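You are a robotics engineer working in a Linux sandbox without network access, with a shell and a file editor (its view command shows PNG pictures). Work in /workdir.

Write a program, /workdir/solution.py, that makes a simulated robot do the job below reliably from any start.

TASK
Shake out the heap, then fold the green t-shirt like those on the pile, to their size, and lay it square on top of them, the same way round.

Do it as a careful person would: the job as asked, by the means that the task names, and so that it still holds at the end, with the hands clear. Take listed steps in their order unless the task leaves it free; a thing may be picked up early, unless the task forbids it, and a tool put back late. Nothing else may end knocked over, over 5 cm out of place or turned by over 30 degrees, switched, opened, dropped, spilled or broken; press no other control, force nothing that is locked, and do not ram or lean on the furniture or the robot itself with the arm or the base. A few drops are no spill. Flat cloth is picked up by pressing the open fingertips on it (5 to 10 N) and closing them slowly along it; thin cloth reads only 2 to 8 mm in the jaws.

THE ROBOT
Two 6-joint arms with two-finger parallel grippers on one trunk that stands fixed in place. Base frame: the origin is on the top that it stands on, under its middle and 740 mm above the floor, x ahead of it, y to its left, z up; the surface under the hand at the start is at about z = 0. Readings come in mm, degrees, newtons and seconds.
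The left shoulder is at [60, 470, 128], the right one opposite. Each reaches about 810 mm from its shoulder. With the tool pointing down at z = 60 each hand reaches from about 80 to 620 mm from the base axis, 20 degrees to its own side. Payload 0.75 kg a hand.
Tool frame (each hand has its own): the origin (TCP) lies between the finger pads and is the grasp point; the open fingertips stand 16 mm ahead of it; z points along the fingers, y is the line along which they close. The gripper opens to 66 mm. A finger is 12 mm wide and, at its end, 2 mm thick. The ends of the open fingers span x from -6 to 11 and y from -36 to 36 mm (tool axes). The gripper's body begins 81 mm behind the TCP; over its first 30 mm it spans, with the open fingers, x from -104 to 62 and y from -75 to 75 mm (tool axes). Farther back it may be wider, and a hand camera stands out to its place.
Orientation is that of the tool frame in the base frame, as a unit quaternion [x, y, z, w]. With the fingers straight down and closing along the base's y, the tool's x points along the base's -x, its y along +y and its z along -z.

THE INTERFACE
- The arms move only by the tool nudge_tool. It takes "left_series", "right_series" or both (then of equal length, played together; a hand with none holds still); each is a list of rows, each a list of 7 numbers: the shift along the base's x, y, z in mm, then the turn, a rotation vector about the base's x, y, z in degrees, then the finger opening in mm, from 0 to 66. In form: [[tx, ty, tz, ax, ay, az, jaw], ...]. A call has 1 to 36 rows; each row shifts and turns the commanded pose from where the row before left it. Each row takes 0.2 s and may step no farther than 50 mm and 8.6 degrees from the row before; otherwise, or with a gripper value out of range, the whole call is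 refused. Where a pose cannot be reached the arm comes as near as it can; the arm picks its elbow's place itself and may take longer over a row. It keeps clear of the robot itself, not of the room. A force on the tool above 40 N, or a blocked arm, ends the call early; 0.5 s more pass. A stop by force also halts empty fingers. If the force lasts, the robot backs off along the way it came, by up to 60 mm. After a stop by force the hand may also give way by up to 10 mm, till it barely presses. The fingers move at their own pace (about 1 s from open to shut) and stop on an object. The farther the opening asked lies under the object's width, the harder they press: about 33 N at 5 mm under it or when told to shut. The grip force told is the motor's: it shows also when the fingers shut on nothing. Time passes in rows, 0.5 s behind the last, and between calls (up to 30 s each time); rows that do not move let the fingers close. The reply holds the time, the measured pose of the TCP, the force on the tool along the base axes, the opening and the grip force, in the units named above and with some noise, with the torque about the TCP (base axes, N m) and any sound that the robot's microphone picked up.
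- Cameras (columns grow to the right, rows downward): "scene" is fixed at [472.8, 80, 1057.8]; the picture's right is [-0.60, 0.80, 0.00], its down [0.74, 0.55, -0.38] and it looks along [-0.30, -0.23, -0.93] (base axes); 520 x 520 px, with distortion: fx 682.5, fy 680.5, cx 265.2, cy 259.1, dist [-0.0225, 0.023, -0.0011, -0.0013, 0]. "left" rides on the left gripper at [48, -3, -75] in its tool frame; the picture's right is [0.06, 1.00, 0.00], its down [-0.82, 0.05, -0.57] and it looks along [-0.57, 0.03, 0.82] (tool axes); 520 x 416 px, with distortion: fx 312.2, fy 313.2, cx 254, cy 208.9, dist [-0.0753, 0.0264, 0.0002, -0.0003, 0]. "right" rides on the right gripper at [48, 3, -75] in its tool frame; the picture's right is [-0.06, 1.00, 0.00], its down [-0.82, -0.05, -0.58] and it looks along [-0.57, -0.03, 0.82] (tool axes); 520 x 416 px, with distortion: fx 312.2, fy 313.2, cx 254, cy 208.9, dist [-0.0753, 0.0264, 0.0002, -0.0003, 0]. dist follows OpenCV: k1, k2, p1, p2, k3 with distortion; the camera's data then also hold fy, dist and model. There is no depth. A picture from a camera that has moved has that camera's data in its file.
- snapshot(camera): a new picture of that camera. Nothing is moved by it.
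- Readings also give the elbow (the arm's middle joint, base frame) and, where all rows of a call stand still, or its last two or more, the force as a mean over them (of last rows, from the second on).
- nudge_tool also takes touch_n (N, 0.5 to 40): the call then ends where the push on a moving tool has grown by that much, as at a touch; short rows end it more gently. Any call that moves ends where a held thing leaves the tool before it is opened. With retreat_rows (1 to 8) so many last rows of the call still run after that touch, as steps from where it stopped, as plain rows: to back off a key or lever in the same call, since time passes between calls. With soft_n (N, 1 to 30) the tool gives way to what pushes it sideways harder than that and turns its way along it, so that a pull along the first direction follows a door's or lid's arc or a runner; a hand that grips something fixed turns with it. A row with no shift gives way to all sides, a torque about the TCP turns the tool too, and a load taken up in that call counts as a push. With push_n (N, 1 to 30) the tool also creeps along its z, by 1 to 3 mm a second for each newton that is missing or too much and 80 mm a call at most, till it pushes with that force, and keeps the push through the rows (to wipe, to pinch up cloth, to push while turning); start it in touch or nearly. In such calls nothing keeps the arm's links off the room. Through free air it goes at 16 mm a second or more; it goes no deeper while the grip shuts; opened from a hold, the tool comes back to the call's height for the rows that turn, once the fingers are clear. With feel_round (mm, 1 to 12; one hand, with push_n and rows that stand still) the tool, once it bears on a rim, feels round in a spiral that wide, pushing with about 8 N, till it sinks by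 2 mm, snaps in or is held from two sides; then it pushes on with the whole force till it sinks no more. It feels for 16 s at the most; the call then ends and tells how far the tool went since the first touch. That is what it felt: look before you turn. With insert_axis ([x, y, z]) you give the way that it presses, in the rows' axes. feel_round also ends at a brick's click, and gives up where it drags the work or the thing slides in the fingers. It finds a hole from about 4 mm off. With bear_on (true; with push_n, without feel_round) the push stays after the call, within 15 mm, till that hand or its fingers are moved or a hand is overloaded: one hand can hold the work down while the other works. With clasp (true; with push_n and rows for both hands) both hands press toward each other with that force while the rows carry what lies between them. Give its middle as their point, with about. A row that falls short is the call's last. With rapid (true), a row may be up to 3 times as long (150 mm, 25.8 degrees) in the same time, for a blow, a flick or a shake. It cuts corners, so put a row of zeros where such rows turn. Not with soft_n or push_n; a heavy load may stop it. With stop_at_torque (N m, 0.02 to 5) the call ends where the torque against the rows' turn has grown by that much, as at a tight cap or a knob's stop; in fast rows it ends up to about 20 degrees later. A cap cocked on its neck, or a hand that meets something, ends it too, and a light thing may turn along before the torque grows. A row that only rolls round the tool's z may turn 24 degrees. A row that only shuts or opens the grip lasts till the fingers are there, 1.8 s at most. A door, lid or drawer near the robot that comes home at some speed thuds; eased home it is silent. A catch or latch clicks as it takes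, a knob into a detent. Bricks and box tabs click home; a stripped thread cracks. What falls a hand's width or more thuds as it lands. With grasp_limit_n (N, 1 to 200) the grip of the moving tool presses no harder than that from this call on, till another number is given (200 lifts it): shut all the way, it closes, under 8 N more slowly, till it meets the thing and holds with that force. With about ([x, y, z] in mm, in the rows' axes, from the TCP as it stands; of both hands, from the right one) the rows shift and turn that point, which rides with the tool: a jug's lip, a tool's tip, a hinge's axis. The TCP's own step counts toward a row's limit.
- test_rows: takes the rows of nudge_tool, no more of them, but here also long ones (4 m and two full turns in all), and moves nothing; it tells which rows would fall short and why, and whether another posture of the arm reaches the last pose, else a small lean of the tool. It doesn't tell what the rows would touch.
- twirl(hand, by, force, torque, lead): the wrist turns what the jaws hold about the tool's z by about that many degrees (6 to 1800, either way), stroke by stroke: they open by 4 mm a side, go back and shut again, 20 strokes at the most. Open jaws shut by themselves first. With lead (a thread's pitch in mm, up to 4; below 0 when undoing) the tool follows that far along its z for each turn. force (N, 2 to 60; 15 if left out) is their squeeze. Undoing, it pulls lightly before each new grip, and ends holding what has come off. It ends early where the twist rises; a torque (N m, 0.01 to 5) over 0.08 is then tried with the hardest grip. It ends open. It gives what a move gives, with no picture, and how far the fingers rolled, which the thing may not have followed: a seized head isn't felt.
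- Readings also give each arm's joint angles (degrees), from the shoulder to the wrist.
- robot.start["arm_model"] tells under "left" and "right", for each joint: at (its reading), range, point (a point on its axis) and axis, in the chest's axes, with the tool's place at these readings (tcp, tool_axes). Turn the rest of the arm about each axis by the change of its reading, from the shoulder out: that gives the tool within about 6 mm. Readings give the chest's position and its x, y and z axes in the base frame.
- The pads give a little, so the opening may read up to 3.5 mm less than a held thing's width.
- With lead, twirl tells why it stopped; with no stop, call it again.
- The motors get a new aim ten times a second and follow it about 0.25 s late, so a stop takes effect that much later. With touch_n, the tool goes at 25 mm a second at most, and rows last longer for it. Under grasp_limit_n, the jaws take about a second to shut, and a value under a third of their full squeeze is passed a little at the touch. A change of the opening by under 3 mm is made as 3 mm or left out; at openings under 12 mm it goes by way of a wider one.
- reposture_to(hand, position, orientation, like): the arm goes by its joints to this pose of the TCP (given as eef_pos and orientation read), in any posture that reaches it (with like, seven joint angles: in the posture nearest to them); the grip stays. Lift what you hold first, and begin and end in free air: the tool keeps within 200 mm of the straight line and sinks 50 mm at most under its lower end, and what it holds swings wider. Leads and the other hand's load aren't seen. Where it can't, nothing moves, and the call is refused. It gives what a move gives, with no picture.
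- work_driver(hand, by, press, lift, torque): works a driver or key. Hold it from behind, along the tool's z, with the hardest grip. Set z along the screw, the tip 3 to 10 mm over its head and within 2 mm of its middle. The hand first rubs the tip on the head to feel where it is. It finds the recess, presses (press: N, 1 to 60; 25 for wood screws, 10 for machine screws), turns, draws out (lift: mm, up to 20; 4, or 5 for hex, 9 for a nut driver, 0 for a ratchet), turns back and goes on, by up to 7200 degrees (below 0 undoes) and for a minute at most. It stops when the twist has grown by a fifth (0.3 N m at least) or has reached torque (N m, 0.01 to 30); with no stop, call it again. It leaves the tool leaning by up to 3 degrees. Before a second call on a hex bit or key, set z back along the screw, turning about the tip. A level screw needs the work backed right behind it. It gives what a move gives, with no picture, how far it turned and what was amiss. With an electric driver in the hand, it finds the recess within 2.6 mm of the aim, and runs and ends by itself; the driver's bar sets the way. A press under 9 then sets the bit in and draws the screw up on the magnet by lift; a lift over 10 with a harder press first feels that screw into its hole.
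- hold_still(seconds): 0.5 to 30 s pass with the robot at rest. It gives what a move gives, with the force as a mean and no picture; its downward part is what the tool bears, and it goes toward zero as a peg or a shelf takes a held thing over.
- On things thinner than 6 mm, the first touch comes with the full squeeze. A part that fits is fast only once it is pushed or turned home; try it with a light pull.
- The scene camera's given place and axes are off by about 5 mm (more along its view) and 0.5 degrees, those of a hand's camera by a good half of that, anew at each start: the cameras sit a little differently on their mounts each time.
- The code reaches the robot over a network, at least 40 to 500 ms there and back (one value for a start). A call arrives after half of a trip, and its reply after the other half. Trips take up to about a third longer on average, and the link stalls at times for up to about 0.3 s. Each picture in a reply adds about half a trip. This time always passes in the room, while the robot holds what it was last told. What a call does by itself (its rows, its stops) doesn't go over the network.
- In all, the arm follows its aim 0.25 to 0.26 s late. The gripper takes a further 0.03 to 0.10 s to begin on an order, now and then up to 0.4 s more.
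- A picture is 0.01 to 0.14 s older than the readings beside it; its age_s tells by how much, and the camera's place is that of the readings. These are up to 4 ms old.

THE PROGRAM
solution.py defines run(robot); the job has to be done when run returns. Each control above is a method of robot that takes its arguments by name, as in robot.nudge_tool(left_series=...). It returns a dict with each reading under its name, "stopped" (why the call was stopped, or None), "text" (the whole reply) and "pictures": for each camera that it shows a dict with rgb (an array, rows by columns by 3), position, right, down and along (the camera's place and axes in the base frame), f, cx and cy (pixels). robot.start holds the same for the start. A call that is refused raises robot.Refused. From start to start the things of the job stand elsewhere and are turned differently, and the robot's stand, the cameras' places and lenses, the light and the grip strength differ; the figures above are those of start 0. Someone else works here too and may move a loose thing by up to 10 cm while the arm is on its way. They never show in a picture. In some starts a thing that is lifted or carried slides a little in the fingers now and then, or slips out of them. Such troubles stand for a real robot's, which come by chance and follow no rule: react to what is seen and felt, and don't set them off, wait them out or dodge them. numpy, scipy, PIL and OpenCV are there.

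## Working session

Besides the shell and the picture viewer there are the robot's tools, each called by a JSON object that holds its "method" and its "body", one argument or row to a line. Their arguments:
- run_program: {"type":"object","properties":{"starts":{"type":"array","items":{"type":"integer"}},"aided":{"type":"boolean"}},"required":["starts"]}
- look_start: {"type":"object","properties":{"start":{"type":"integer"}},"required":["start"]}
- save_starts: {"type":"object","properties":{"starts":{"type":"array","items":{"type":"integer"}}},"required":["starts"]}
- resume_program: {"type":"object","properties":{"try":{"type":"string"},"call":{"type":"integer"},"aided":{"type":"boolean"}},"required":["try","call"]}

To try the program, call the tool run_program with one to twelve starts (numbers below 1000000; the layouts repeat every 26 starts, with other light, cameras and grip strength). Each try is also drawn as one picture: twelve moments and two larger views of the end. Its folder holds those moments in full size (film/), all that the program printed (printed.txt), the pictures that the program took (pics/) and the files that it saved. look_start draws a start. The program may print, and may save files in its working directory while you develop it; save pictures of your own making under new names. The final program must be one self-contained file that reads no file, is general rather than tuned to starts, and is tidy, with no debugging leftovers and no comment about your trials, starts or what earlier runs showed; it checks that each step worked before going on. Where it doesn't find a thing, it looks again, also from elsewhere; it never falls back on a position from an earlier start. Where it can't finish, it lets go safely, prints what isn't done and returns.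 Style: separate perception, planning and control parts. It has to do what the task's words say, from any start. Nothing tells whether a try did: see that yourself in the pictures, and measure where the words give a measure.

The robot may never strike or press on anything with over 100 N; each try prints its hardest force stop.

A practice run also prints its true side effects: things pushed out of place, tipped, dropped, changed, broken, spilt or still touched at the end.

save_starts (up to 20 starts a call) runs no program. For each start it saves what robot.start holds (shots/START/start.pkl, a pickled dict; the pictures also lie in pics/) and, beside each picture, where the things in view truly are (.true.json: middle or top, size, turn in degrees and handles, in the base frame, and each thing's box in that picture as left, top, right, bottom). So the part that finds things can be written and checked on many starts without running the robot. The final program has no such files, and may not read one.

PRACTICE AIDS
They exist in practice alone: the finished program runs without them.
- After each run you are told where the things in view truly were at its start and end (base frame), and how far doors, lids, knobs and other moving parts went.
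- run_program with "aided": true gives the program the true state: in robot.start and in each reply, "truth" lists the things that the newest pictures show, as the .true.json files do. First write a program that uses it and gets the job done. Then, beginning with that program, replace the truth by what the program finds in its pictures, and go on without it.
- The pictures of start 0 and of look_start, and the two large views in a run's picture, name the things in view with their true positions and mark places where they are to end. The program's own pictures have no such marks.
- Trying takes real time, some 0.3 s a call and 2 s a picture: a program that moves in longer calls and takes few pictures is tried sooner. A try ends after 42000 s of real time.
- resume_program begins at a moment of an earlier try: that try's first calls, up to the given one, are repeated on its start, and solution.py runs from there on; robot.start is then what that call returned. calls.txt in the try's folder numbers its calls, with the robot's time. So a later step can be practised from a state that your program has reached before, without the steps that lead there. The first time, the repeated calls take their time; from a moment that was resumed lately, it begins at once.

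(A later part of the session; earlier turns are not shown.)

```bash
cd /workdir && cat src/b_see.py
```

```text
# ----------------------------------------------------------------------------- perception

CELL = 2.0
MAP_CORNER = np.array([-160.0, -560.0])
MAP_POINTS = MAP_CORNER + CELL * np.stack(np.meshgrid(np.arange(400), np.arange(560)), -1)


def disc(radius):
    size = 2 * int(round(radius / CELL)) + 1
    return cv2.getStructuringElement(cv2.MORPH_ELLIPSE, (size, size))


def grow(mask, radius):
    """Widens a map region, or shrinks it for a negative radius."""
    operation = cv2.dilate if radius > 0 else cv2.erode
    return operation(mask.astype(np.uint8), disc(abs(radius))) > 0


def area(mask):
    return mask.sum() * CELL ** 2


def regions(mask, least):
    """The connected parts of a map region that have at least this area, largest first."""
    _, labels, stats, _ = cv2.connectedComponentsWithStats(mask.astype(np.uint8))
    sizes = stats[1:, cv2.CC_STAT_AREA] * CELL ** 2
    return [labels == i + 1 for i in np.argsort(-sizes) if sizes[i] >= least]


def outline_of(mask):
    contours, _ = cv2.findContours(mask.astype(np.uint8), cv2.RETR_EXTERNAL, cv2.CHAIN_APPROX_NONE)
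    return MAP_CORNER + CELL * max(contours, key=cv2.contourArea)[:, 0]


def region_of(polygon):
    mask = np.zeros(MAP_POINTS.shape[:2], np.uint8)
    cv2.fillPoly(mask, [np.round((polygon - MAP_CORNER) / CELL).astype(np.int32)], 1)
    return mask > 0


def sample(layer, points):
    cells = (np.asarray(points, float).reshape(-1, 2) - MAP_CORNER) / CELL
    return map_coordinates(layer.astype(np.float32, copy=False), cells.T[::-1], order=1, mode="nearest")


def is_green(rgb):
    r, g, b = np.moveaxis(rgb.astype(np.float32), -1, 0)
    rest = (r + b) / 2
    return ((g - rest) > 0.11 * (g + rest + 15)) & (g > r)


def yellowness(rgb):
    r, g, b = np.moveaxis(rgb.astype(np.float32), -1, 0)
    return (np.minimum(r, g) - b) / (r + g + b + 30)


def behind_fingers(u, v):
    """Whether the open fingers hide these normalised points of a hand camera's picture."""
    return (v > -0.29 + 0.28 * (abs(u) - 0.3)) & (abs(u) > 0.26 + 0.26 * (v + 0.25))


class Camera:
    """A picture and where it was taken from."""

    def __init__(self, picture, on_hand):
        self.rgb, self.on_hand = np.asarray(picture["rgb"]), on_hand
        self.position = np.array(picture["position"], float)
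        self.axes = np.array([picture[k] for k in ("right", "down", "along")], float)
        self.focal = np.array([picture["f"], picture.get("fy", picture["f"])], float)
        self.centre = np.array([picture["cx"], picture["cy"]], float)
        self.distortion = np.array(picture.get("dist", [0] * 5), float)

    def top_view(self, height):
        """The picture laid on the map at this height, and which cells it shows."""
        local = (at(MAP_POINTS, height) - self.position) @ self.axes.T
        depth = np.maximum(local[..., 2], 1e-3)
        u, v = np.clip(local[..., 0] / depth, -2, 2), np.clip(local[..., 1] / depth, -2, 2)
        k1, k2, p1, p2, k3 = self.distortion
        r2 = u * u + v * v
        gain = 1 + r2 * (k1 + r2 * (k2 + r2 * k3))
        bent = np.stack([u * gain + 2 * p1 * u * v + p2 * (r2 + 2 * u * u),
                         v * gain + 2 * p2 * u * v + p1 * (r2 + 2 * v * v)], -1)
        pixels = (self.centre + self.focal * bent).astype(np.float32)
        shown = ((pixels > 1) & (pixels < np.array(self.rgb.shape[1::-1]) - 2)).all(-1) & (r2 < 2)
        if self.on_hand:
            shown &= ~behind_fingers(u, v) & (norm(MAP_POINTS - self.position[:2]) < 2 * (self.position[2] - height))
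        return cv2.remap(self.rgb, pixels, None, cv2.INTER_LINEAR), shown

    def cloth_edge_rays(self):
        """Directions to the points where green cloth borders on something light."""
        rgb = cv2.GaussianBlur(self.rgb, (0, 0), 1.2)
        green = cv2.morphologyEx(is_green(rgb).astype(np.uint8), cv2.MORPH_OPEN, np.ones((3, 3)))
        if green.sum() < 300:
            return np.zeros((0, 3))
        light = rgb.mean(-1)
        dull = (green == 0) & (light < 1.05 * np.median(light[green > 0]))
        dull = cv2.morphologyEx(dull.astype(np.uint8), cv2.MORPH_OPEN, np.ones((7, 7)))
        edge = (green > cv2.erode(green, np.ones((3, 3)))) & (cv2.dilate(dull, np.ones((11, 11))) == 0)
        pixels = np.argwhere(edge)[::3, ::-1].astype(float)
        if not len(pixels):
            return np.zeros((0, 3))
        matrix = np.array([[self.focal[0], 0, self.centre[0]], [0, self.focal[1], self.centre[1]], [0, 0, 1]])
        flat = cv2.undistortPoints(pixels[:, None], matrix, self.distortion)[:, 0]
        return at(flat[~behind_fingers(*flat.T)], 1.0) @ self.axes


class TopView:
    """What pictures show of one level, on the map."""

    def __init__(self, camera, height=2.0):
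        self.height = height
        self.rgb, shown = camera.top_view(height)
        self.green = grow(grow(is_green(self.rgb) & shown, -2), 2)
        light = self.rgb.mean(-1)
        bare = shown & ~self.green
        self.table_light = np.percentile(light[bare], 60) if bare.any() else 255.0
        self.seen = shown & ~grow(grow(bare & (light < 0.42 * self.table_light), -4), 6)

    def fill_from(self, other):
        new = other.seen & ~grow(self.seen, -6)
        self.rgb[new], self.green[new] = other.rgb[new], other.green[new]
        self.seen |= new

    def edge_distance(self):
        """Distance to the edge of the green, negative inside."""
        inside = self.green.astype(np.uint8)
        distance = cv2.distanceTransform(1 - inside, cv2.DIST_L2, 5) - cv2.distanceTransform(inside, cv2.DIST_L2, 5)
        return cv2.GaussianBlur(distance * CELL, (0, 0), 1)


class Cloth:
    """One green thing in a top view: its region, outline and print."""

    def __init__(self, view, green):
        self.view = view
        closed = region_of(outline_of(grow(grow(green, 34), -34)))
        self.print = np.zeros_like(green)
        light = view.rgb.mean(-1)
        for gap in regions(closed & ~green & view.seen, 500):
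            rim = grow(gap, 4) & ~gap
            if green[rim].mean() > 0.68 and np.percentile(light[gap], 60) > 0.9 * view.table_light:
                self.print |= gap
        yellow = cv2.GaussianBlur(yellowness(view.rgb), (0, 0), 1.5) * grow(closed, -6)
        self.star = None
        if yellow.max() > 0.1:
            self.star = MAP_POINTS[regions(yellow > 0.7 * yellow.max(), 0)[0]].mean(0)
        self.outline = outline_of(green | grow(self.print, 2))
        self.mask = region_of(self.outline)
        self.centre = MAP_POINTS[self.mask].mean(0)
        self.hidden = MAP_POINTS[grow(self.mask, 8) & ~self.mask & ~view.seen]

    def extreme(self, towards, near=None, within=np.inf):
        """The point of the outline that lies farthest in a direction, if need be near a place."""
        points = self.outline
        if near is not None:
            distance = norm(points - near)
            points = points[distance <= max(within, distance.min() + 10)]
        reach = points @ towards
        return points[reach > reach.max() - 1.5].mean(0)

    def edge(self, frame, along, side):
        """How far the cloth reaches to one side of the frame's axis, at this distance along it."""
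        local = frame.local(self.outline)
        miss = abs(local[:, 0] - along)
        miss[side * local[:, 1] < side * frame.local(self.centre)[1]] = np.inf
        return (side * local[miss < miss.min() + 6, 1]).max()

    def inward(self, point, radius=36):
        """The direction from a point of the outline into the cloth."""
        nearby = MAP_POINTS[self.mask]
        return unit(nearby[norm(nearby - point) < radius].mean(0) - point)

    def tips(self):
        """The corners of the outline and how sharp they are (0 to 1)."""
        kernel = disc(22).astype(np.float32)
        cover = sample(cv2.filter2D(self.mask.astype(np.float32), -1, kernel / kernel.sum()), self.outline)
        found = []
        for i in np.argsort(cover):
            if cover[i] < 0.47 and all(norm(self.outline[i] - p) > 30 for p, _ in found):
                found.append((self.outline[i], min(1.0, (0.53 - cover[i]) / 0.25)))
        return found

    def tip_near(self, place):
        return min(self.tips(), key=lambda tip: norm(tip[0] - place) - 40 * tip[1])[0]

    def diagonal(self):
        """The two sharp corners that lie farthest apart."""
        pair = max(itertools.combinations(self.tips(), 2), key=lambda p: norm(p[0][0] - p[1][0]) + 40 * (p[0][1] + p[1][1]))
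        return [point for point, _ in pair]


def local_offset(camera, view, focus):
    """Where the view has the cloth's edges near the focus less where a hand camera has them, and how many agree."""
    rays = camera.cloth_edge_rays()
    rays = rays[rays[:, 2] < -0.5 * norm(rays)]
    points = (camera.position + rays * ((view.height - camera.position[2]) / rays[:, 2:]))[:, :2]
    points = points[sample(grow(view.seen, -4), points) > 0.5]
    distance = norm(points - focus)
    if np.count_nonzero(distance < 70) < 8:
        return np.zeros(2), 0.0
    weight = np.exp(-((distance - distance.min()) / 32) ** 2)
    weight /= weight.sum()
    shifts = np.array(list(itertools.product(np.arange(-30, 31, 1.5), repeat=2)))
    errors = abs(sample(view.edge_distance(), points + shifts[:, None]).reshape(len(shifts), -1))
    best = np.argmin(np.log1p((errors / 2.5) ** 2) @ weight + (norm(shifts) / 22) ** 2)
    return shifts[best], (errors[best] < 5) @ weight


def register(camera, tip, view, focus):
    """Corrects a hand camera's pose so that the cloth's edges in its picture match the view.

    Returns where the fingertips are on the map less where they are read, and the share of the
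    edges near the focus that agree.
    """
    rays = camera.cloth_edge_rays()
    rays = rays[rays[:, 2] < -0.45 * norm(rays)]
    distance, seen = view.edge_distance(), grow(view.seen, -8)

    def pose(change):
        turn = Rotation.from_rotvec(change[3:], degrees=True).as_matrix()
        return tip + change[:3] + turn @ (camera.position - tip), turn

    def ground(change, rays):
        position, turn = pose(change)
        turned = rays @ turn.T
        return (position + turned * ((view.height - position[2]) / turned[:, 2:]))[:, :2]

    points = ground(np.zeros(6), rays)
    scope = max(170.0, camera.position[2])
    usable = (norm(points - focus) < scope) & (sample(seen, points) > 0.5)
    rays, points = rays[usable], points[usable]
    if len(rays) < 12:
        return None, 0.0
    weight = np.exp(-norm(points - focus) / (0.4 * scope)) + 0.05
    weight *= 60 / weight.sum()
    spread = np.array([14, 14, 5, 3.5, 3.5, 3.5])

    def misfit(change):
        error = sample(distance, ground(change, rays)) / 2.5
        return np.r_[np.sign(error) * np.sqrt(weight * np.log1p(error ** 2)), change / spread]

    shifts = np.array(list(itertools.product(range(-36, 37, 4), repeat=2)), float)
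    errors = sample(distance, points + shifts[:, None]).reshape(len(shifts), -1)
    coarse = np.minimum(abs(errors), 14) @ weight + 0.04 * norm(shifts) ** 2
    starts = [np.zeros(6), np.r_[shifts[np.argmin(coarse)], 0, 0, 0, 0]]
    best = min((least_squares(misfit, s + 0.01, x_scale=spread, diff_step=None, max_nfev=40) for s in starts),
               key=lambda result: result.cost).x
    agreement = (abs(sample(distance, ground(best, rays))) < 6) @ weight / weight.sum()
    camera.position, turn = pose(best)
    camera.axes = camera.axes @ turn.T
    return best[:3], agreement


class Lie:
    """How the shirt lies: the flat pattern in a frame, with the part beyond one line folded over."""

    NO_FOLD = 600.0

    def __init__(self, x, y, angle, fold_angle=0.0, fold_at=NO_FOLD, match=0.0):
        self.numbers = np.array([x, y, angle, fold_angle, fold_at], float)
        self.frame, self.match = Frame((x, y), angle), match
        self.normal, self.fold_at = direction(fold_angle), fold_at

    def beyond(self, points):
        """How far points of the pattern lie beyond the fold."""
        return (np.asarray(points, float) - (215, 0)) @ self.normal - self.fold_at

    def place(self, points):
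        """Where points of the pattern lie on the table."""
        return self.frame.world(points - 2 * np.maximum(self.beyond(points), 0)[..., None] * self.normal)

    def layers(self):
        """The outlines of the part that lies flat and of the part that is folded over."""
        depth = self.beyond(PATTERN)
        parts = ([], [])
        for p, q, d, e in zip(PATTERN, np.roll(PATTERN, -1, 0), depth, np.roll(depth, -1)):
            parts[int(d > 0)].append(p)
            if (d > 0) != (e > 0):
                for part in parts:
                    part.append(p + (q - p) * d / (d - e))
        return [self.place(np.array(part)) for part in parts if part]

    def cover(self, corner, cell, shape):
        mask = np.zeros(shape, np.uint8)
        for layer in self.layers():
            cv2.fillPoly(mask, [np.round((layer - corner) / cell * 16).astype(np.int32)], 1, shift=4)
        return mask > 0


def radial_profile(points, centre):
    """The reach of a region from its centre in each of 72 directions."""
    offset = points - centre
    profile = np.zeros(72)
    np.maximum.at(profile, np.round(heading(offset.T) / 5).astype(int) % 72, norm(offset))
    return profile


class PatternMatcher:
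    """Finds the lie of the shirt that explains an outline best."""

    def __init__(self):
        self.folds = [(0.0, Lie.NO_FOLD)] + list(itertools.product(range(0, 360, 15), range(0, 181, 20)))
        centres, profiles = [], []
        for fold in self.folds:
            points = np.argwhere(Lie(0, 0, 0, *fold).cover((-300, -500), 6, (170, 170)))[:, ::-1] * 6 + (-300, -500)
            centres.append(points.mean(0))
            profiles.append(radial_profile(points, centres[-1]))
        self.centres, self.profiles = np.array(centres), np.array(profiles)

    @staticmethod
    def refine(cloth, guess, folded=True):
        cell, corner = 3.0, cloth.centre - 360
        target = np.zeros((240, 240), np.uint8)
        cv2.fillPoly(target, [np.round((cloth.outline - corner) / cell * 16).astype(np.int32)], 1, shift=4)
        target = target > 0

        def overlap(lie):
            cover = lie.cover(corner, cell, target.shape)
            return np.count_nonzero(cover & target) / np.count_nonzero(cover | target)

        def cost(numbers):
            lie = Lie(*numbers)
            star_error = 0 if cloth.star is None else max(0, norm(lie.place(STAR) - cloth.star) - 30)
            return min(star_error, 120) / 800 - overlap(lie)

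        count = 5 if folded else 3
        first = guess.numbers[:count]
        simplex = np.vstack([first, first + np.diag([12, 12, 4, 5, 12][:count])])
        result = minimize(cost, first, method="Nelder-Mead",
                          options=dict(initial_simplex=simplex, xatol=0.5, fatol=3e-4, maxfev=260))
        return Lie(*result.x, match=-result.fun)

    def search(self, cloth):
        """The best lies with one fold, best first, and the best one without."""
        seen = radial_profile(MAP_POINTS[cloth.mask], cloth.centre)
        turns = np.array([np.roll(seen, -k) for k in range(72)])
        error = abs(self.profiles[:, None] - turns).mean(-1)

        def guess(fold, turn):
            origin = cloth.centre - Frame((0, 0), 5 * turn).world(self.centres[fold])
            return Lie(*origin, 5 * turn, *self.folds[fold])

        guesses = []
        for fold, turn in zip(*np.unravel_index(np.argsort(error, axis=None)[:400], error.shape)):
            lie = guess(fold, turn)
            if len(guesses) < 8 and all(norm(lie.place(PATTERN) - g.place(PATTERN)).mean() > 70 for g in guesses):
                guesses.append(lie)
        folded = sorted((self.refine(cloth, g) for g in guesses), key=lambda lie: -lie.match)
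        return folded, self.refine(cloth, guess(0, np.argmin(error[0])), folded=False)
```

```bash
cd /workdir && cat src/c_plan.py src/c_ways.py
```

```text
# ----------------------------------------------------------------------------- planning: the arms
# A pose is six numbers: the place of the fingertips, then yaw (the heading of the ridge that the
# fingers pinch up), roll (about that ridge) and tilt (about the line along which they close).

TIP = 16.0
UPPER_ARM, UPPER_ARM_BEND, FOREARM, HAND_LENGTH = 305.9, 11.25, 300.0, 216.0
HAND_BALLS = np.array([[0, 22, -21, 12], [0, -22, -21, 12], [0, 28, -61, 20], [0, -28, -61, 20],
                       [0, 55, -113, 24], [0, -55, -113, 24], [0, 0, -130, 46], [0, 0, -176, 42],
                       [0, 0, -216, 46], [-60, 0, -131, 26], [-92, 0, -136, 32], [44, 0, -104, 20]], float)
BALL_RADII = np.r_[HAND_BALLS[:, 3], 48, 45, 42, 40, 40, 40]
ROOM_BACK, ROOM_FRONT, ROOM_SIDE = -190, 555, 548
ATTITUDES = np.stack(np.meshgrid(np.arange(0, 360, 15.0), np.arange(-60, 61, 12.0), np.arange(-55, 56, 11.0),
                                 indexing="ij"), -1)
APPROACH, HOVER = 130, 45
FORBIDDEN = 1e4


def euler(order, *angles):
    return Rotation.from_euler(order, np.stack(angles, -1), degrees=True).as_matrix()


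def axes_of(poses):
    yaw, roll, tilt = np.reshape(poses, (-1, 6))[:, 3:].T
    return euler("ZXY", yaw, roll, 180 - tilt)


def poses_of(tips, axes):
    yaw, roll, pitch = Rotation.from_matrix(axes).as_euler("ZXY", degrees=True).T
    return np.c_[tips, yaw, roll, wrap(180 - pitch)]


def shifted(poses, shift):
    return poses + np.r_[shift, np.zeros(6 - len(shift))]


def gaps(balls, others):
    """The free space between two arms."""
    squares = (balls ** 2).sum(-1)[..., None] + (others ** 2).sum(-1)[..., None, :]
    distance = np.sqrt(abs(squares - 2 * balls @ np.swapaxes(others, -1, -2)))
    return (distance - BALL_RADII[:, None] - BALL_RADII).min((-1, -2))


def tightness(slack):
    """The cost of having only this much room."""
    return np.where(slack < 0, FORBIDDEN - 100 * slack, 3 * np.exp(-np.maximum(slack, 0) / 8))


class Arm:
    """The joints and the bulk of one arm, with its elbow up."""

    def __init__(self, shoulder):
        self.shoulder = np.asarray(shoulder, float)

    def solve(self, poses):
        """The joint angles for poses, balls that enclose the arm, and how far the joints are from their ends."""
        tips, axes = np.reshape(poses, (-1, 6))[:, :3], axes_of(poses)
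        wrist = tips - HAND_LENGTH * axes[:, :, 2] - self.shoulder
        out, reach, swing = norm(wrist[:, :2]), norm(wrist), heading(wrist.T)

        def corner(link, other):
            return np.degrees(np.arccos(np.clip((link ** 2 + reach ** 2 - other ** 2) / (2 * link * reach), -1, 1)))

        slope = heading((wrist[:, 2], out))
        upper, lower = slope - corner(UPPER_ARM, FOREARM), slope + corner(FOREARM, UPPER_ARM)
        hand = np.swapaxes(euler("ZY", swing, lower), 1, 2) @ axes
        lift, elbow_angle = upper - UPPER_ARM_BEND, lower - upper + UPPER_ARM_BEND
        twist, spin = heading(hand[:, :, 2].T), heading((-hand[:, 2, 0], hand[:, 2, 1]))
        bend = np.degrees(np.arccos(np.clip(hand[:, 2, 2], -1, 1)))
        elbow = UPPER_ARM * euler("ZY", swing, upper)[:, :, 2]
        share = np.linspace(0, 0.85, 6)[:, None]
        balls = np.concatenate([tips[:, None] + HAND_BALLS[:, :3] @ np.swapaxes(axes, 1, 2),
                                self.shoulder + elbow[:, None] * (1 - share) + wrist[:, None] * share], 1)
        slack = np.min([596 - reach, (out - 80) / 3, 3 * (68 - lift), 3 * (172 - elbow_angle), 3 * (bend - 10),
                        3 * (122 - bend), 150 - abs(twist), 162 - abs(spin)], axis=0)
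        return np.c_[swing, lift, elbow_angle, twist, bend, spin], balls, slack

    def poses(self, joints):
        swing, lift, elbow_angle, twist, bend, spin = np.reshape(joints, (-1, 6)).T
        forearm = euler("ZY", swing, lift + elbow_angle)
        axes = forearm @ euler("ZYZ", twist, bend, spin)
        wrist = UPPER_ARM * euler("ZY", swing, lift + UPPER_ARM_BEND)[:, :, 2] + FOREARM * forearm[:, :, 2]
        return poses_of(self.shoulder + wrist + HAND_LENGTH * axes[:, :, 2], axes)


@dataclass
class Hold:
    """A pinch and the way that the fingertips are to go with it."""

    track: np.ndarray       # from the pinch to where the cloth is let go
    ridge: float            # the best heading for the pinched ridge
    inward: np.ndarray      # where to try again if the fingers shut on nothing
    jaw: float = 30.0
    turn: object = 0.0      # of the cloth about the vertical, at each point of the track
    lean: object = 0.0      # the level part of the direction that the fingers should point in
    stiffness: float = 1.0  # how much it harms to twist the cloth against the fingers
    sways: tuple = ()       # (index, shift): the hand must be able to move so from that point of the track
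    price: float = 0.0      # what speaks against this hold
    begun: object = None    # the hand's pose, if it holds the cloth already


def cheapest_attitudes(costs, stiffness):
    """The cheapest way through the grid of attitudes, one step at most from each stage to the next."""
    prices = (1.0 * stiffness, 0.3, 0.7 * stiffness)
    totals = [costs[0]]
    for cost in costs[1:]:
        total = totals[-1]
        for axis, price in enumerate(prices):
            index = np.arange(total.shape[axis])
            before, after = (total.take(index + k, axis, mode="clip" if axis else "wrap") for k in (-1, 1))
            total = np.minimum(total, np.minimum(before, after) + price)
        totals.append(total + cost)
    shape = costs[0].shape
    steps = np.array(list(itertools.product((-1, 0, 1), repeat=3)))
    way = [np.argmin(totals[-1])]
    for total in totals[-2::-1]:
        near = np.ravel_multi_index((np.unravel_index(way[-1], shape) + steps).T, shape, mode=("wrap", "clip", "clip"))
        way.append(near[np.argmin(total.ravel()[near] + abs(steps) @ prices)])
    return totals[-1].min(), way[::-1]


class Options:
    """All attitudes that one hand could have along a hold, and what they cost.

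    The stages are the approach, the hover, the points of the track and the retreat.
    """

    def __init__(self, planner, hand, hold):
        count = len(hold.track)
        home = planner.arms[hand].shoulder[:2]
        first, last = hold.track[0], hold.track[-1]
        points = np.vstack([first + at(25 * unit(home - first[:2]), APPROACH), first + (0, 0, HOVER),
                            hold.track, last + at(15 * unit(home - last[:2]), 70)])
        stage = np.r_[0, 0, np.arange(count), count - 1]
        self.poses = np.concatenate(np.broadcast_arrays(points[:, None], ATTITUDES.reshape(-1, 3)), -1)
        self.poses[..., 3] += hold.ridge + np.broadcast_to(hold.turn, count)[stage, None]
        size = self.poses.shape[:2]
        slack, balls = planner.slack(hand, self.poses)
        self.balls = balls.reshape(*size, -1, 3)
        pointing = axes_of(self.poses)[:, :2, 2].reshape(*size, 2)
        lean = np.broadcast_to(hold.lean, (count, 2))[stage, None]
        self.costs = tightness(slack).reshape(size) + 30 / count * norm(pointing - lean) ** 2
        yaw, roll, tilt = ATTITUDES.reshape(-1, 3).T
        if hold.begun is None:
            self.costs[2] += (FORBIDDEN * ((roll != 0) | (abs(tilt) > 45)) + (tilt / 22) ** 2
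                              + 14 * hold.stiffness * np.sin(np.radians(yaw)) ** 2)
        else:
            self.costs[:2], self.costs[2] = 0, 10 * FORBIDDEN
            self.costs[2, np.argmin(norm(wrap(self.poses[2, :, 3:] - hold.begun[3:])))] = 0
        for index, shift in hold.sways:
            self.costs[2 + index] += tightness(planner.slack(hand, shifted(self.poses[2 + index], shift))[0])
        self.costs[0] += hold.price
        self.stiffness = hold.stiffness

    def choose(self, others=None):
        """The cost, poses and balls of the best way that keeps clear of the other arm."""
        costs = self.costs.copy()
        if others is not None:
            for cost, balls, other in zip(costs, self.balls, others):
                free = cost < FORBIDDEN
                cost[free] += tightness(gaps(balls[free], other) - 14)
        costs[2] += costs[1]
        total, way = cheapest_attitudes(np.delete(costs, 1, 0).reshape(-1, *ATTITUDES.shape[:3]), self.stiffness)
        chosen = np.arange(len(costs)), np.insert(way, 1, way[1])
        return total, self.poses[chosen], self.balls[chosen]


class Planner:
    """Finds poses and ways that the arms can take without touching each other or the room."""

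    def __init__(self, start):
        self.arms = {h: Arm(np.add(start["arm_model"][h]["point"][1], start["chest position"])) for h in HANDS}
        self.pile = None
        self.mounts = {}
        for hand in HANDS:
            axes = Rotation.from_quat(start[hand + "_orientation"]).as_matrix()
            camera = Camera(start["pictures"][hand], True)
            self.mounts[hand] = (camera.position - start[hand + "_eef_pos"]) @ axes - (0, 0, TIP), camera.axes @ axes

    def slack(self, hand, poses):
        """How much room each pose leaves, and the balls that enclose the arm there."""
        _, balls, slack = self.arms[hand].solve(poses)
        plan, low = balls[..., :2], balls[..., 2] - BALL_RADII
        front = ROOM_FRONT
        foot = np.where(low < 30, 105, np.where(low < 190, 65, -999))
        limits = [ROOM_SIDE - abs(plan[..., 1]), plan[..., 0] - ROOM_BACK, norm(plan) - np.where(low < 70, 52, 30),
                  norm(plan - self.arms[hand].shoulder[:2]) - foot]
        if self.pile is not None:
            outside = np.maximum(abs(self.pile.local(plan)) - self.pile.size / 2 - 6, 0)
            limits.append(np.hypot(norm(outside), np.maximum(balls[..., 2] - PILE_TOP, 0)))
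            front = max(front, self.pile.corners()[:, 0].max() + 130)
        limits.append(front - plan[..., 0])
        return np.min([slack, low[:, 4:].min(1), (np.min(limits, axis=0) - BALL_RADII).min(1)], axis=0), balls

    def rest(self, hand):
        return np.array([330, 440 * SIDE[hand], 220, -6 * SIDE[hand], 0, 0], float)

    def carry(self, holds):
        """The cost of some holds and each hand's poses for them."""
        options = {hand: Options(self, hand, hold) for hand, hold in holds.items()}
        ways = {hand: options[hand].choose() for hand in holds}

        def total(ways):
            return sum(way[0] for way in ways.values())

        def in_turn(first, second):
            answer = options[second].choose(ways[first][2])
            lead = options[first].choose(answer[2])
            return {first: lead, second: options[second].choose(lead[2]) if answer[0] >= FORBIDDEN else answer}

        if len(ways) == 2 and total(ways) < FORBIDDEN and gaps(ways["left"][2], ways["right"][2]).min() < 30:
            ways = min(in_turn(*HANDS), in_turn(*HANDS[::-1]), key=total)
        return total(ways), {hand: way[1] for hand, way in ways.items()}

    def swings(self, hand, start, goal):
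        """Some free ways, by the joints, from one pose to another: their detour, poses and balls."""
        arm, share = self.arms[hand], np.linspace(0, 1, 31)[:, None]
        first, last = arm.solve([start, goal])[0]
        floor = np.minimum(np.minimum(start[2] + 250 * share, goal[2] + 250 * (1 - share)) - 6, APPROACH - 6).T
        need = min(0, *self.slack(hand, [start, goal])[0]) - 2
        found = []
        for scales in (np.linspace(0, 1, 60), np.linspace(0.5, 2.5, 600)):
            detours = np.random.default_rng(0).normal(size=(len(scales), 6)) * (12, 10, 14, 14, 18, 14) * scales[:, None]
            poses = arm.poses(first + (last - first) * share + np.sin(np.pi * share) * detours[:, None])
            slack, balls = self.slack(hand, poses)
            poses, slack, balls = (a.reshape(len(scales), len(share), *a.shape[1:]) for a in (poses, slack, balls))
            free = (slack.min(1) > need) & (poses[..., 2] > floor).all(1)
            found += [(norm(detours[i]), poses[i], balls[i]) for i in np.flatnonzero(free)]
            if found:
                break
        found.sort(key=lambda way: way[0])
        return found[:3] + found[3::max(1, len(found) // 7)]

    def route(self, starts, goals):
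        """Poses that bring the empty hands to their goals together, or None."""
        ways = [self.swings(h, starts[h], goals[h]) if h in goals else [(0, None, self.slack(h, starts[h])[1])]
                for h in HANDS]
        best, lowest = None, FORBIDDEN
        for left, right in itertools.product(*ways):
            gap = gaps(left[2], right[2])
            cost = 0.05 * (left[0] + right[0]) + tightness(gap.min() - min(10, gap[0] - 2, gap[-1] - 2))
            if cost < lowest:
                best, lowest = {h: way[1] for h, way in zip(HANDS, (left, right)) if h in goals}, cost
        return best

    def hover(self, hand, point):
        """The most upright pose with the fingertips at this point."""
        poses = np.concatenate(np.broadcast_arrays(point, ATTITUDES.reshape(-1, 3)), -1)
        spin = self.arms[hand].solve(poses)[0][:, 5]
        return poses[np.argmin(tightness(self.slack(hand, poses)[0]) + norm(poses[:, 4:]) / 10 + abs(spin) / 60)]

    def viewpoint(self, hand, points):
        """The cost and the pose from which the hand's camera sees most of these points from above."""
        place, camera_axes = self.mounts[hand]
        attitudes = ATTITUDES.reshape(-1, 3)
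        axes = axes_of(np.c_[0 * attitudes, attitudes])
        middle = points.mean(0)
        homeward = unit(self.arms[hand].shoulder[:2] - middle[:2])
        found = []
        for height, back in itertools.product((280, 340, 400), (-80, 0, 80)):
            eye = middle + at(back * homeward, height)
            poses = np.c_[eye - axes @ place, attitudes]
            local = (points - eye) @ axes @ camera_axes.T
            u, v = np.moveaxis(local[..., :2] / np.maximum(local[..., 2:], 1), -1, 0)
            lost = behind_fingers(1.15 * u, v + 0.05) | (abs(u) > 0.74) | (abs(v) > 0.6)
            cost = tightness(self.slack(hand, poses)[0]) + 20 * lost.mean(1) + abs(back) / 20 + height / 200
            found.append((cost.min(), poses[np.argmin(cost)]))
        return min(found, key=lambda view: view[0])


# ----------------------------------------------------------------------------- planning: the cloth
# Each function returns alternatives; an alternative gives a hold for each hand that takes part.

HEM_LINE = 65
SHAKE_DEPTH = 100
LAY_OUT = [(150, 375), (70, 335), (0, 300), (3, 265), (45, 208), (90, 160), (140, 112), (185, 77), (230, 46), (272, 14)]
FLAP_HOLD = (383, 88)
SLEEVE_SLACK, HEM_SLACK, CROSS_SLACK = 30, 18, 30
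SIDE_ARCH, SIDE_LEAN, SIDE_RIDGE, SIDE_INSET, SIDE_JAW = 0.42, 0.4, 0, 14, 30
CROSS_RIDGE, CROSS_JAW, CROSS_INSET = 0, 44, (22, 14)
STACK_LEAN, STACK_JAW, STACK_INSET = 0.5, 50, 17


def arch(start, end, rise, count=9):
    """Points on half an ellipse whose height is this share of its span."""
    angle = np.linspace(0, np.pi, count)[:, None]
    return start + (end - start) * (1 - np.cos(angle)) / 2 + np.sin(angle) * (0, 0, rise * norm((end - start)[:2]))


def trailing(track, amount):
    """A lean that grows along a track until the fingers point back at the cloth they have turned over."""
    return np.linspace(0, amount, len(track))[:, None] * unit(track[-4, :2] - track[-1, :2])


def either_way(first, second):
    return [dict(zip(HANDS, pair)) for pair in ((first, second), (second, first))]


@dataclass
class Hang:
    """How the shirt hangs between the hands, and their way down along the goal's axis."""

    least_span: float
    span: float
    height: float
    shakes: int
    way_down: list


def tip_grip(shirt, tip, depth=20):
    """A pinch just inside a corner, with its ridge pointing into the cloth."""
    inward = shirt.inward(tip)
    return Hold(at([tip + depth * inward], 0), heading(inward), inward)


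def plan_shake_out(grips, goal, hang):
    """Lifts the shirt by a left and a right grip, spreads it across the goal's axis, and lays it down along it."""
    pinches = np.array([grip.track[0, :2] for grip in grips])
    middle, span = pinches.mean(0), norm(pinches[0] - pinches[1])
    swing = wrap(goal.angle + 90 - heading(pinches[0] - pinches[1]))
    top = goal.world((225, 0))
    shares = np.array([0, 0, 0.05, 0.2, 0.4, 0.6, 0.8, 1])
    heights = np.linspace(0, hang.height, len(shares))
    frames = [Frame(middle + (top - middle) * s, goal.angle - swing * (1 - s)) for s in shares]
    progress = np.r_[shares, np.ones(len(hang.way_down))]
    holds = {}
    for hand, grip in zip(HANDS, grips):
        side = SIDE[hand]
        lift = [at(f.world((0, side * (span + (hang.least_span - span) * s ** 2) / 2)), z)
                for f, s, z in zip(frames, shares, heights)]
        lay = [at(goal.world((x, side * hang.span / 2)), z) for x, z in hang.way_down]
        turn = swing + (hang.span > 300) * wrap(frames[0].angle - 90 * side - heading(grip.inward))
        lean = 0.35 * progress[:, None] * -side * goal.across
        wider = side * (hang.span + 20 - hang.least_span) / 2 * goal.across
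        sways = [(len(lift) - 1, at(wider, z)) for z in (0, -SHAKE_DEPTH)]
        holds[hand] = replace(grip, track=np.array(lift + lay), turn=turn * progress, lean=lean, sways=sways)
    return [holds]


def plan_lay_down(poses, goal, way_down, span):
    """Lays the hanging shirt down along the goal's axis."""
    def hold(hand, ahead):
        track = [poses[hand][:3]] + [at(goal.world((x, SIDE[hand] * span / 2)) + (ahead, 0), z) for x, z in way_down]
        return Hold(np.array(track), poses[hand][3], None, lean=-0.35 * SIDE[hand] * goal.across, price=ahead,
                    begun=poses[hand])

    return [{hand: hold(hand, ahead) for hand in HANDS} for ahead in (0, 30, 70)]


def plan_open_collar(shirt, lie):
    """Takes the shoulders, which lie folded back on top, and turns them over."""
    error = np.zeros(2) if shirt.star is None else shirt.star - lie.place(STAR)
    outward = lie.normal @ lie.frame.axes
    holds = {}
    for hand in HANDS:
        point = np.multiply(FLAP_HOLD, (1, SIDE[hand]))
        track = arch(at(lie.place(point) + error, 6), at(lie.frame.world(point), 10), 0.35)
        holds[hand] = Hold(track, heading(outward) + 90, outward, jaw=26)
    return [holds]


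def plan_pull_hem(shirt, lie, goal):
    """Draws the shirt by the corners of its hem until that lies on the goal's origin."""
    holds = {}
    for hand in HANDS:
        side = SIDE[hand]
        outward = unit(side * lie.frame.across - lie.frame.along)
        corner = shirt.extreme(outward, lie.frame.world((0, side * HEM_CORNER[1])), 70)
        end = goal.world((18, side * (HEM_CORNER[1] - 20)))
        holds[hand] = Hold(arch(at(corner - 25 * outward, 0), at(end, 10), 0.15, 5), heading(outward), -outward,
                           stiffness=0.5)
    return [holds]


def plan_side_fold(shirt, frame, side, lines, goal):
    """Folds one side in by its sleeve and its hem.

    The fold runs at the distances `lines` from the centre line, at the hem and at the sleeve.
    On the way the shirt is drawn from its frame to the goal's.
    """
    outward = side * frame.across
    tip = shirt.extreme(outward, frame.world(np.multiply(SLEEVE_TIP, (1, side))), 80)

    def hold(pinch, inward, reach, line, slack, lift):
        along = frame.local(pinch)[0]
        start, end = (goal.world((along, side * y)) for y in (reach, 2 * line - reach + slack))
        track = arch(at(start, 0), at(end, 16), SIDE_ARCH)
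        track[:2, 2] = np.maximum(track[:2, 2], lift)
        track = np.vstack([at(pinch, 0), at(pinch, 0.7 * lift), track])
        return Hold(track, frame.angle + SIDE_RIDGE, inward, jaw=SIDE_JAW, lean=trailing(track, SIDE_LEAN))

    inward = shirt.inward(tip)
    dragged = norm(goal.origin - frame.origin) > 15
    sleeve = hold(tip + 22 * inward, inward, SLEEVE_TIP[1] - 24, lines[1], SLEEVE_SLACK, 66 if dragged else 22)
    alternatives = []
    for along in (28, 70):
        edge = shirt.edge(frame, along, side) - SIDE_INSET
        hem = hold(frame.world((along, side * edge)), -outward, edge, lines[0], HEM_SLACK, 16)
        alternatives += either_way(sleeve, hem)
    return alternatives


def plan_cross_fold(shirt, strip, length):
    """Lays the hem end of the strip over its collar end, so that a packet of this length is left."""
    hem = -strip.size[0] / 2
    travel = 2 * (strip.size[0] - length - CROSS_INSET[0]) - CROSS_SLACK
    holds = {}
    for hand in HANDS:
        side = SIDE[hand]
        across = side * (shirt.edge(strip, hem + 40, side) - CROSS_INSET[1])
        along = -shirt.edge(Frame(strip.origin, strip.angle + 90), across - 15 * side, 1) + CROSS_INSET[0]
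        end = strip.world((hem + CROSS_INSET[0] + travel, across))
        track = arch(at(strip.world((along, across)), 6), at(end, 30), 0.38, 13)
        holds[hand] = Hold(track, strip.angle + CROSS_RIDGE, unit(strip.along - side * strip.across), jaw=CROSS_JAW)
    return [holds]


def plan_stacking(hand, pinch, packet, goal):
    """Lifts the packet by the middle of its fold and lays it on the goal collar first, which turns its print up."""
    length = packet.size[0] - STACK_INSET
    rise = [pinch + at(packet.along * x, z) for x, z in ((0, 0), (10, 45), (30, 95), (60, 150), (100, 210), (130, 270))]
    end = STACK_INSET - packet.size[0] / 2
    way_down = ((1.1, 1.2), (1.08, 0.95), (0.9, 0.72), (0.7, 0.52), (0.5, 0.35), (0.3, 0.2), (0.15, 0.12), (0, 0.07))
    lay = [at(goal.world((end + x * length, 0)), PILE_TOP + z * length) for x, z in way_down]
    over = np.linspace(at(rise[-1], lay[0][2]), lay[0], 10)[:-1]
    track = np.vstack([rise, over, lay])
    progress = np.r_[np.zeros(len(rise)), np.linspace(0, 1, len(over)), np.ones(len(lay))]
    lean = np.r_[np.zeros(len(track) - len(lay)), np.linspace(0, STACK_LEAN, len(lay))][:, None] * goal.along
    turn = wrap(goal.angle - packet.angle + 180)
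    turns = [turn] if abs(turn) < 120 else [turn, turn - np.sign(turn) * 360]
    return [{hand: Hold(track, packet.angle + 90, packet.along, STACK_JAW, t * progress, lean, stiffness=12)} for t in turns]
```

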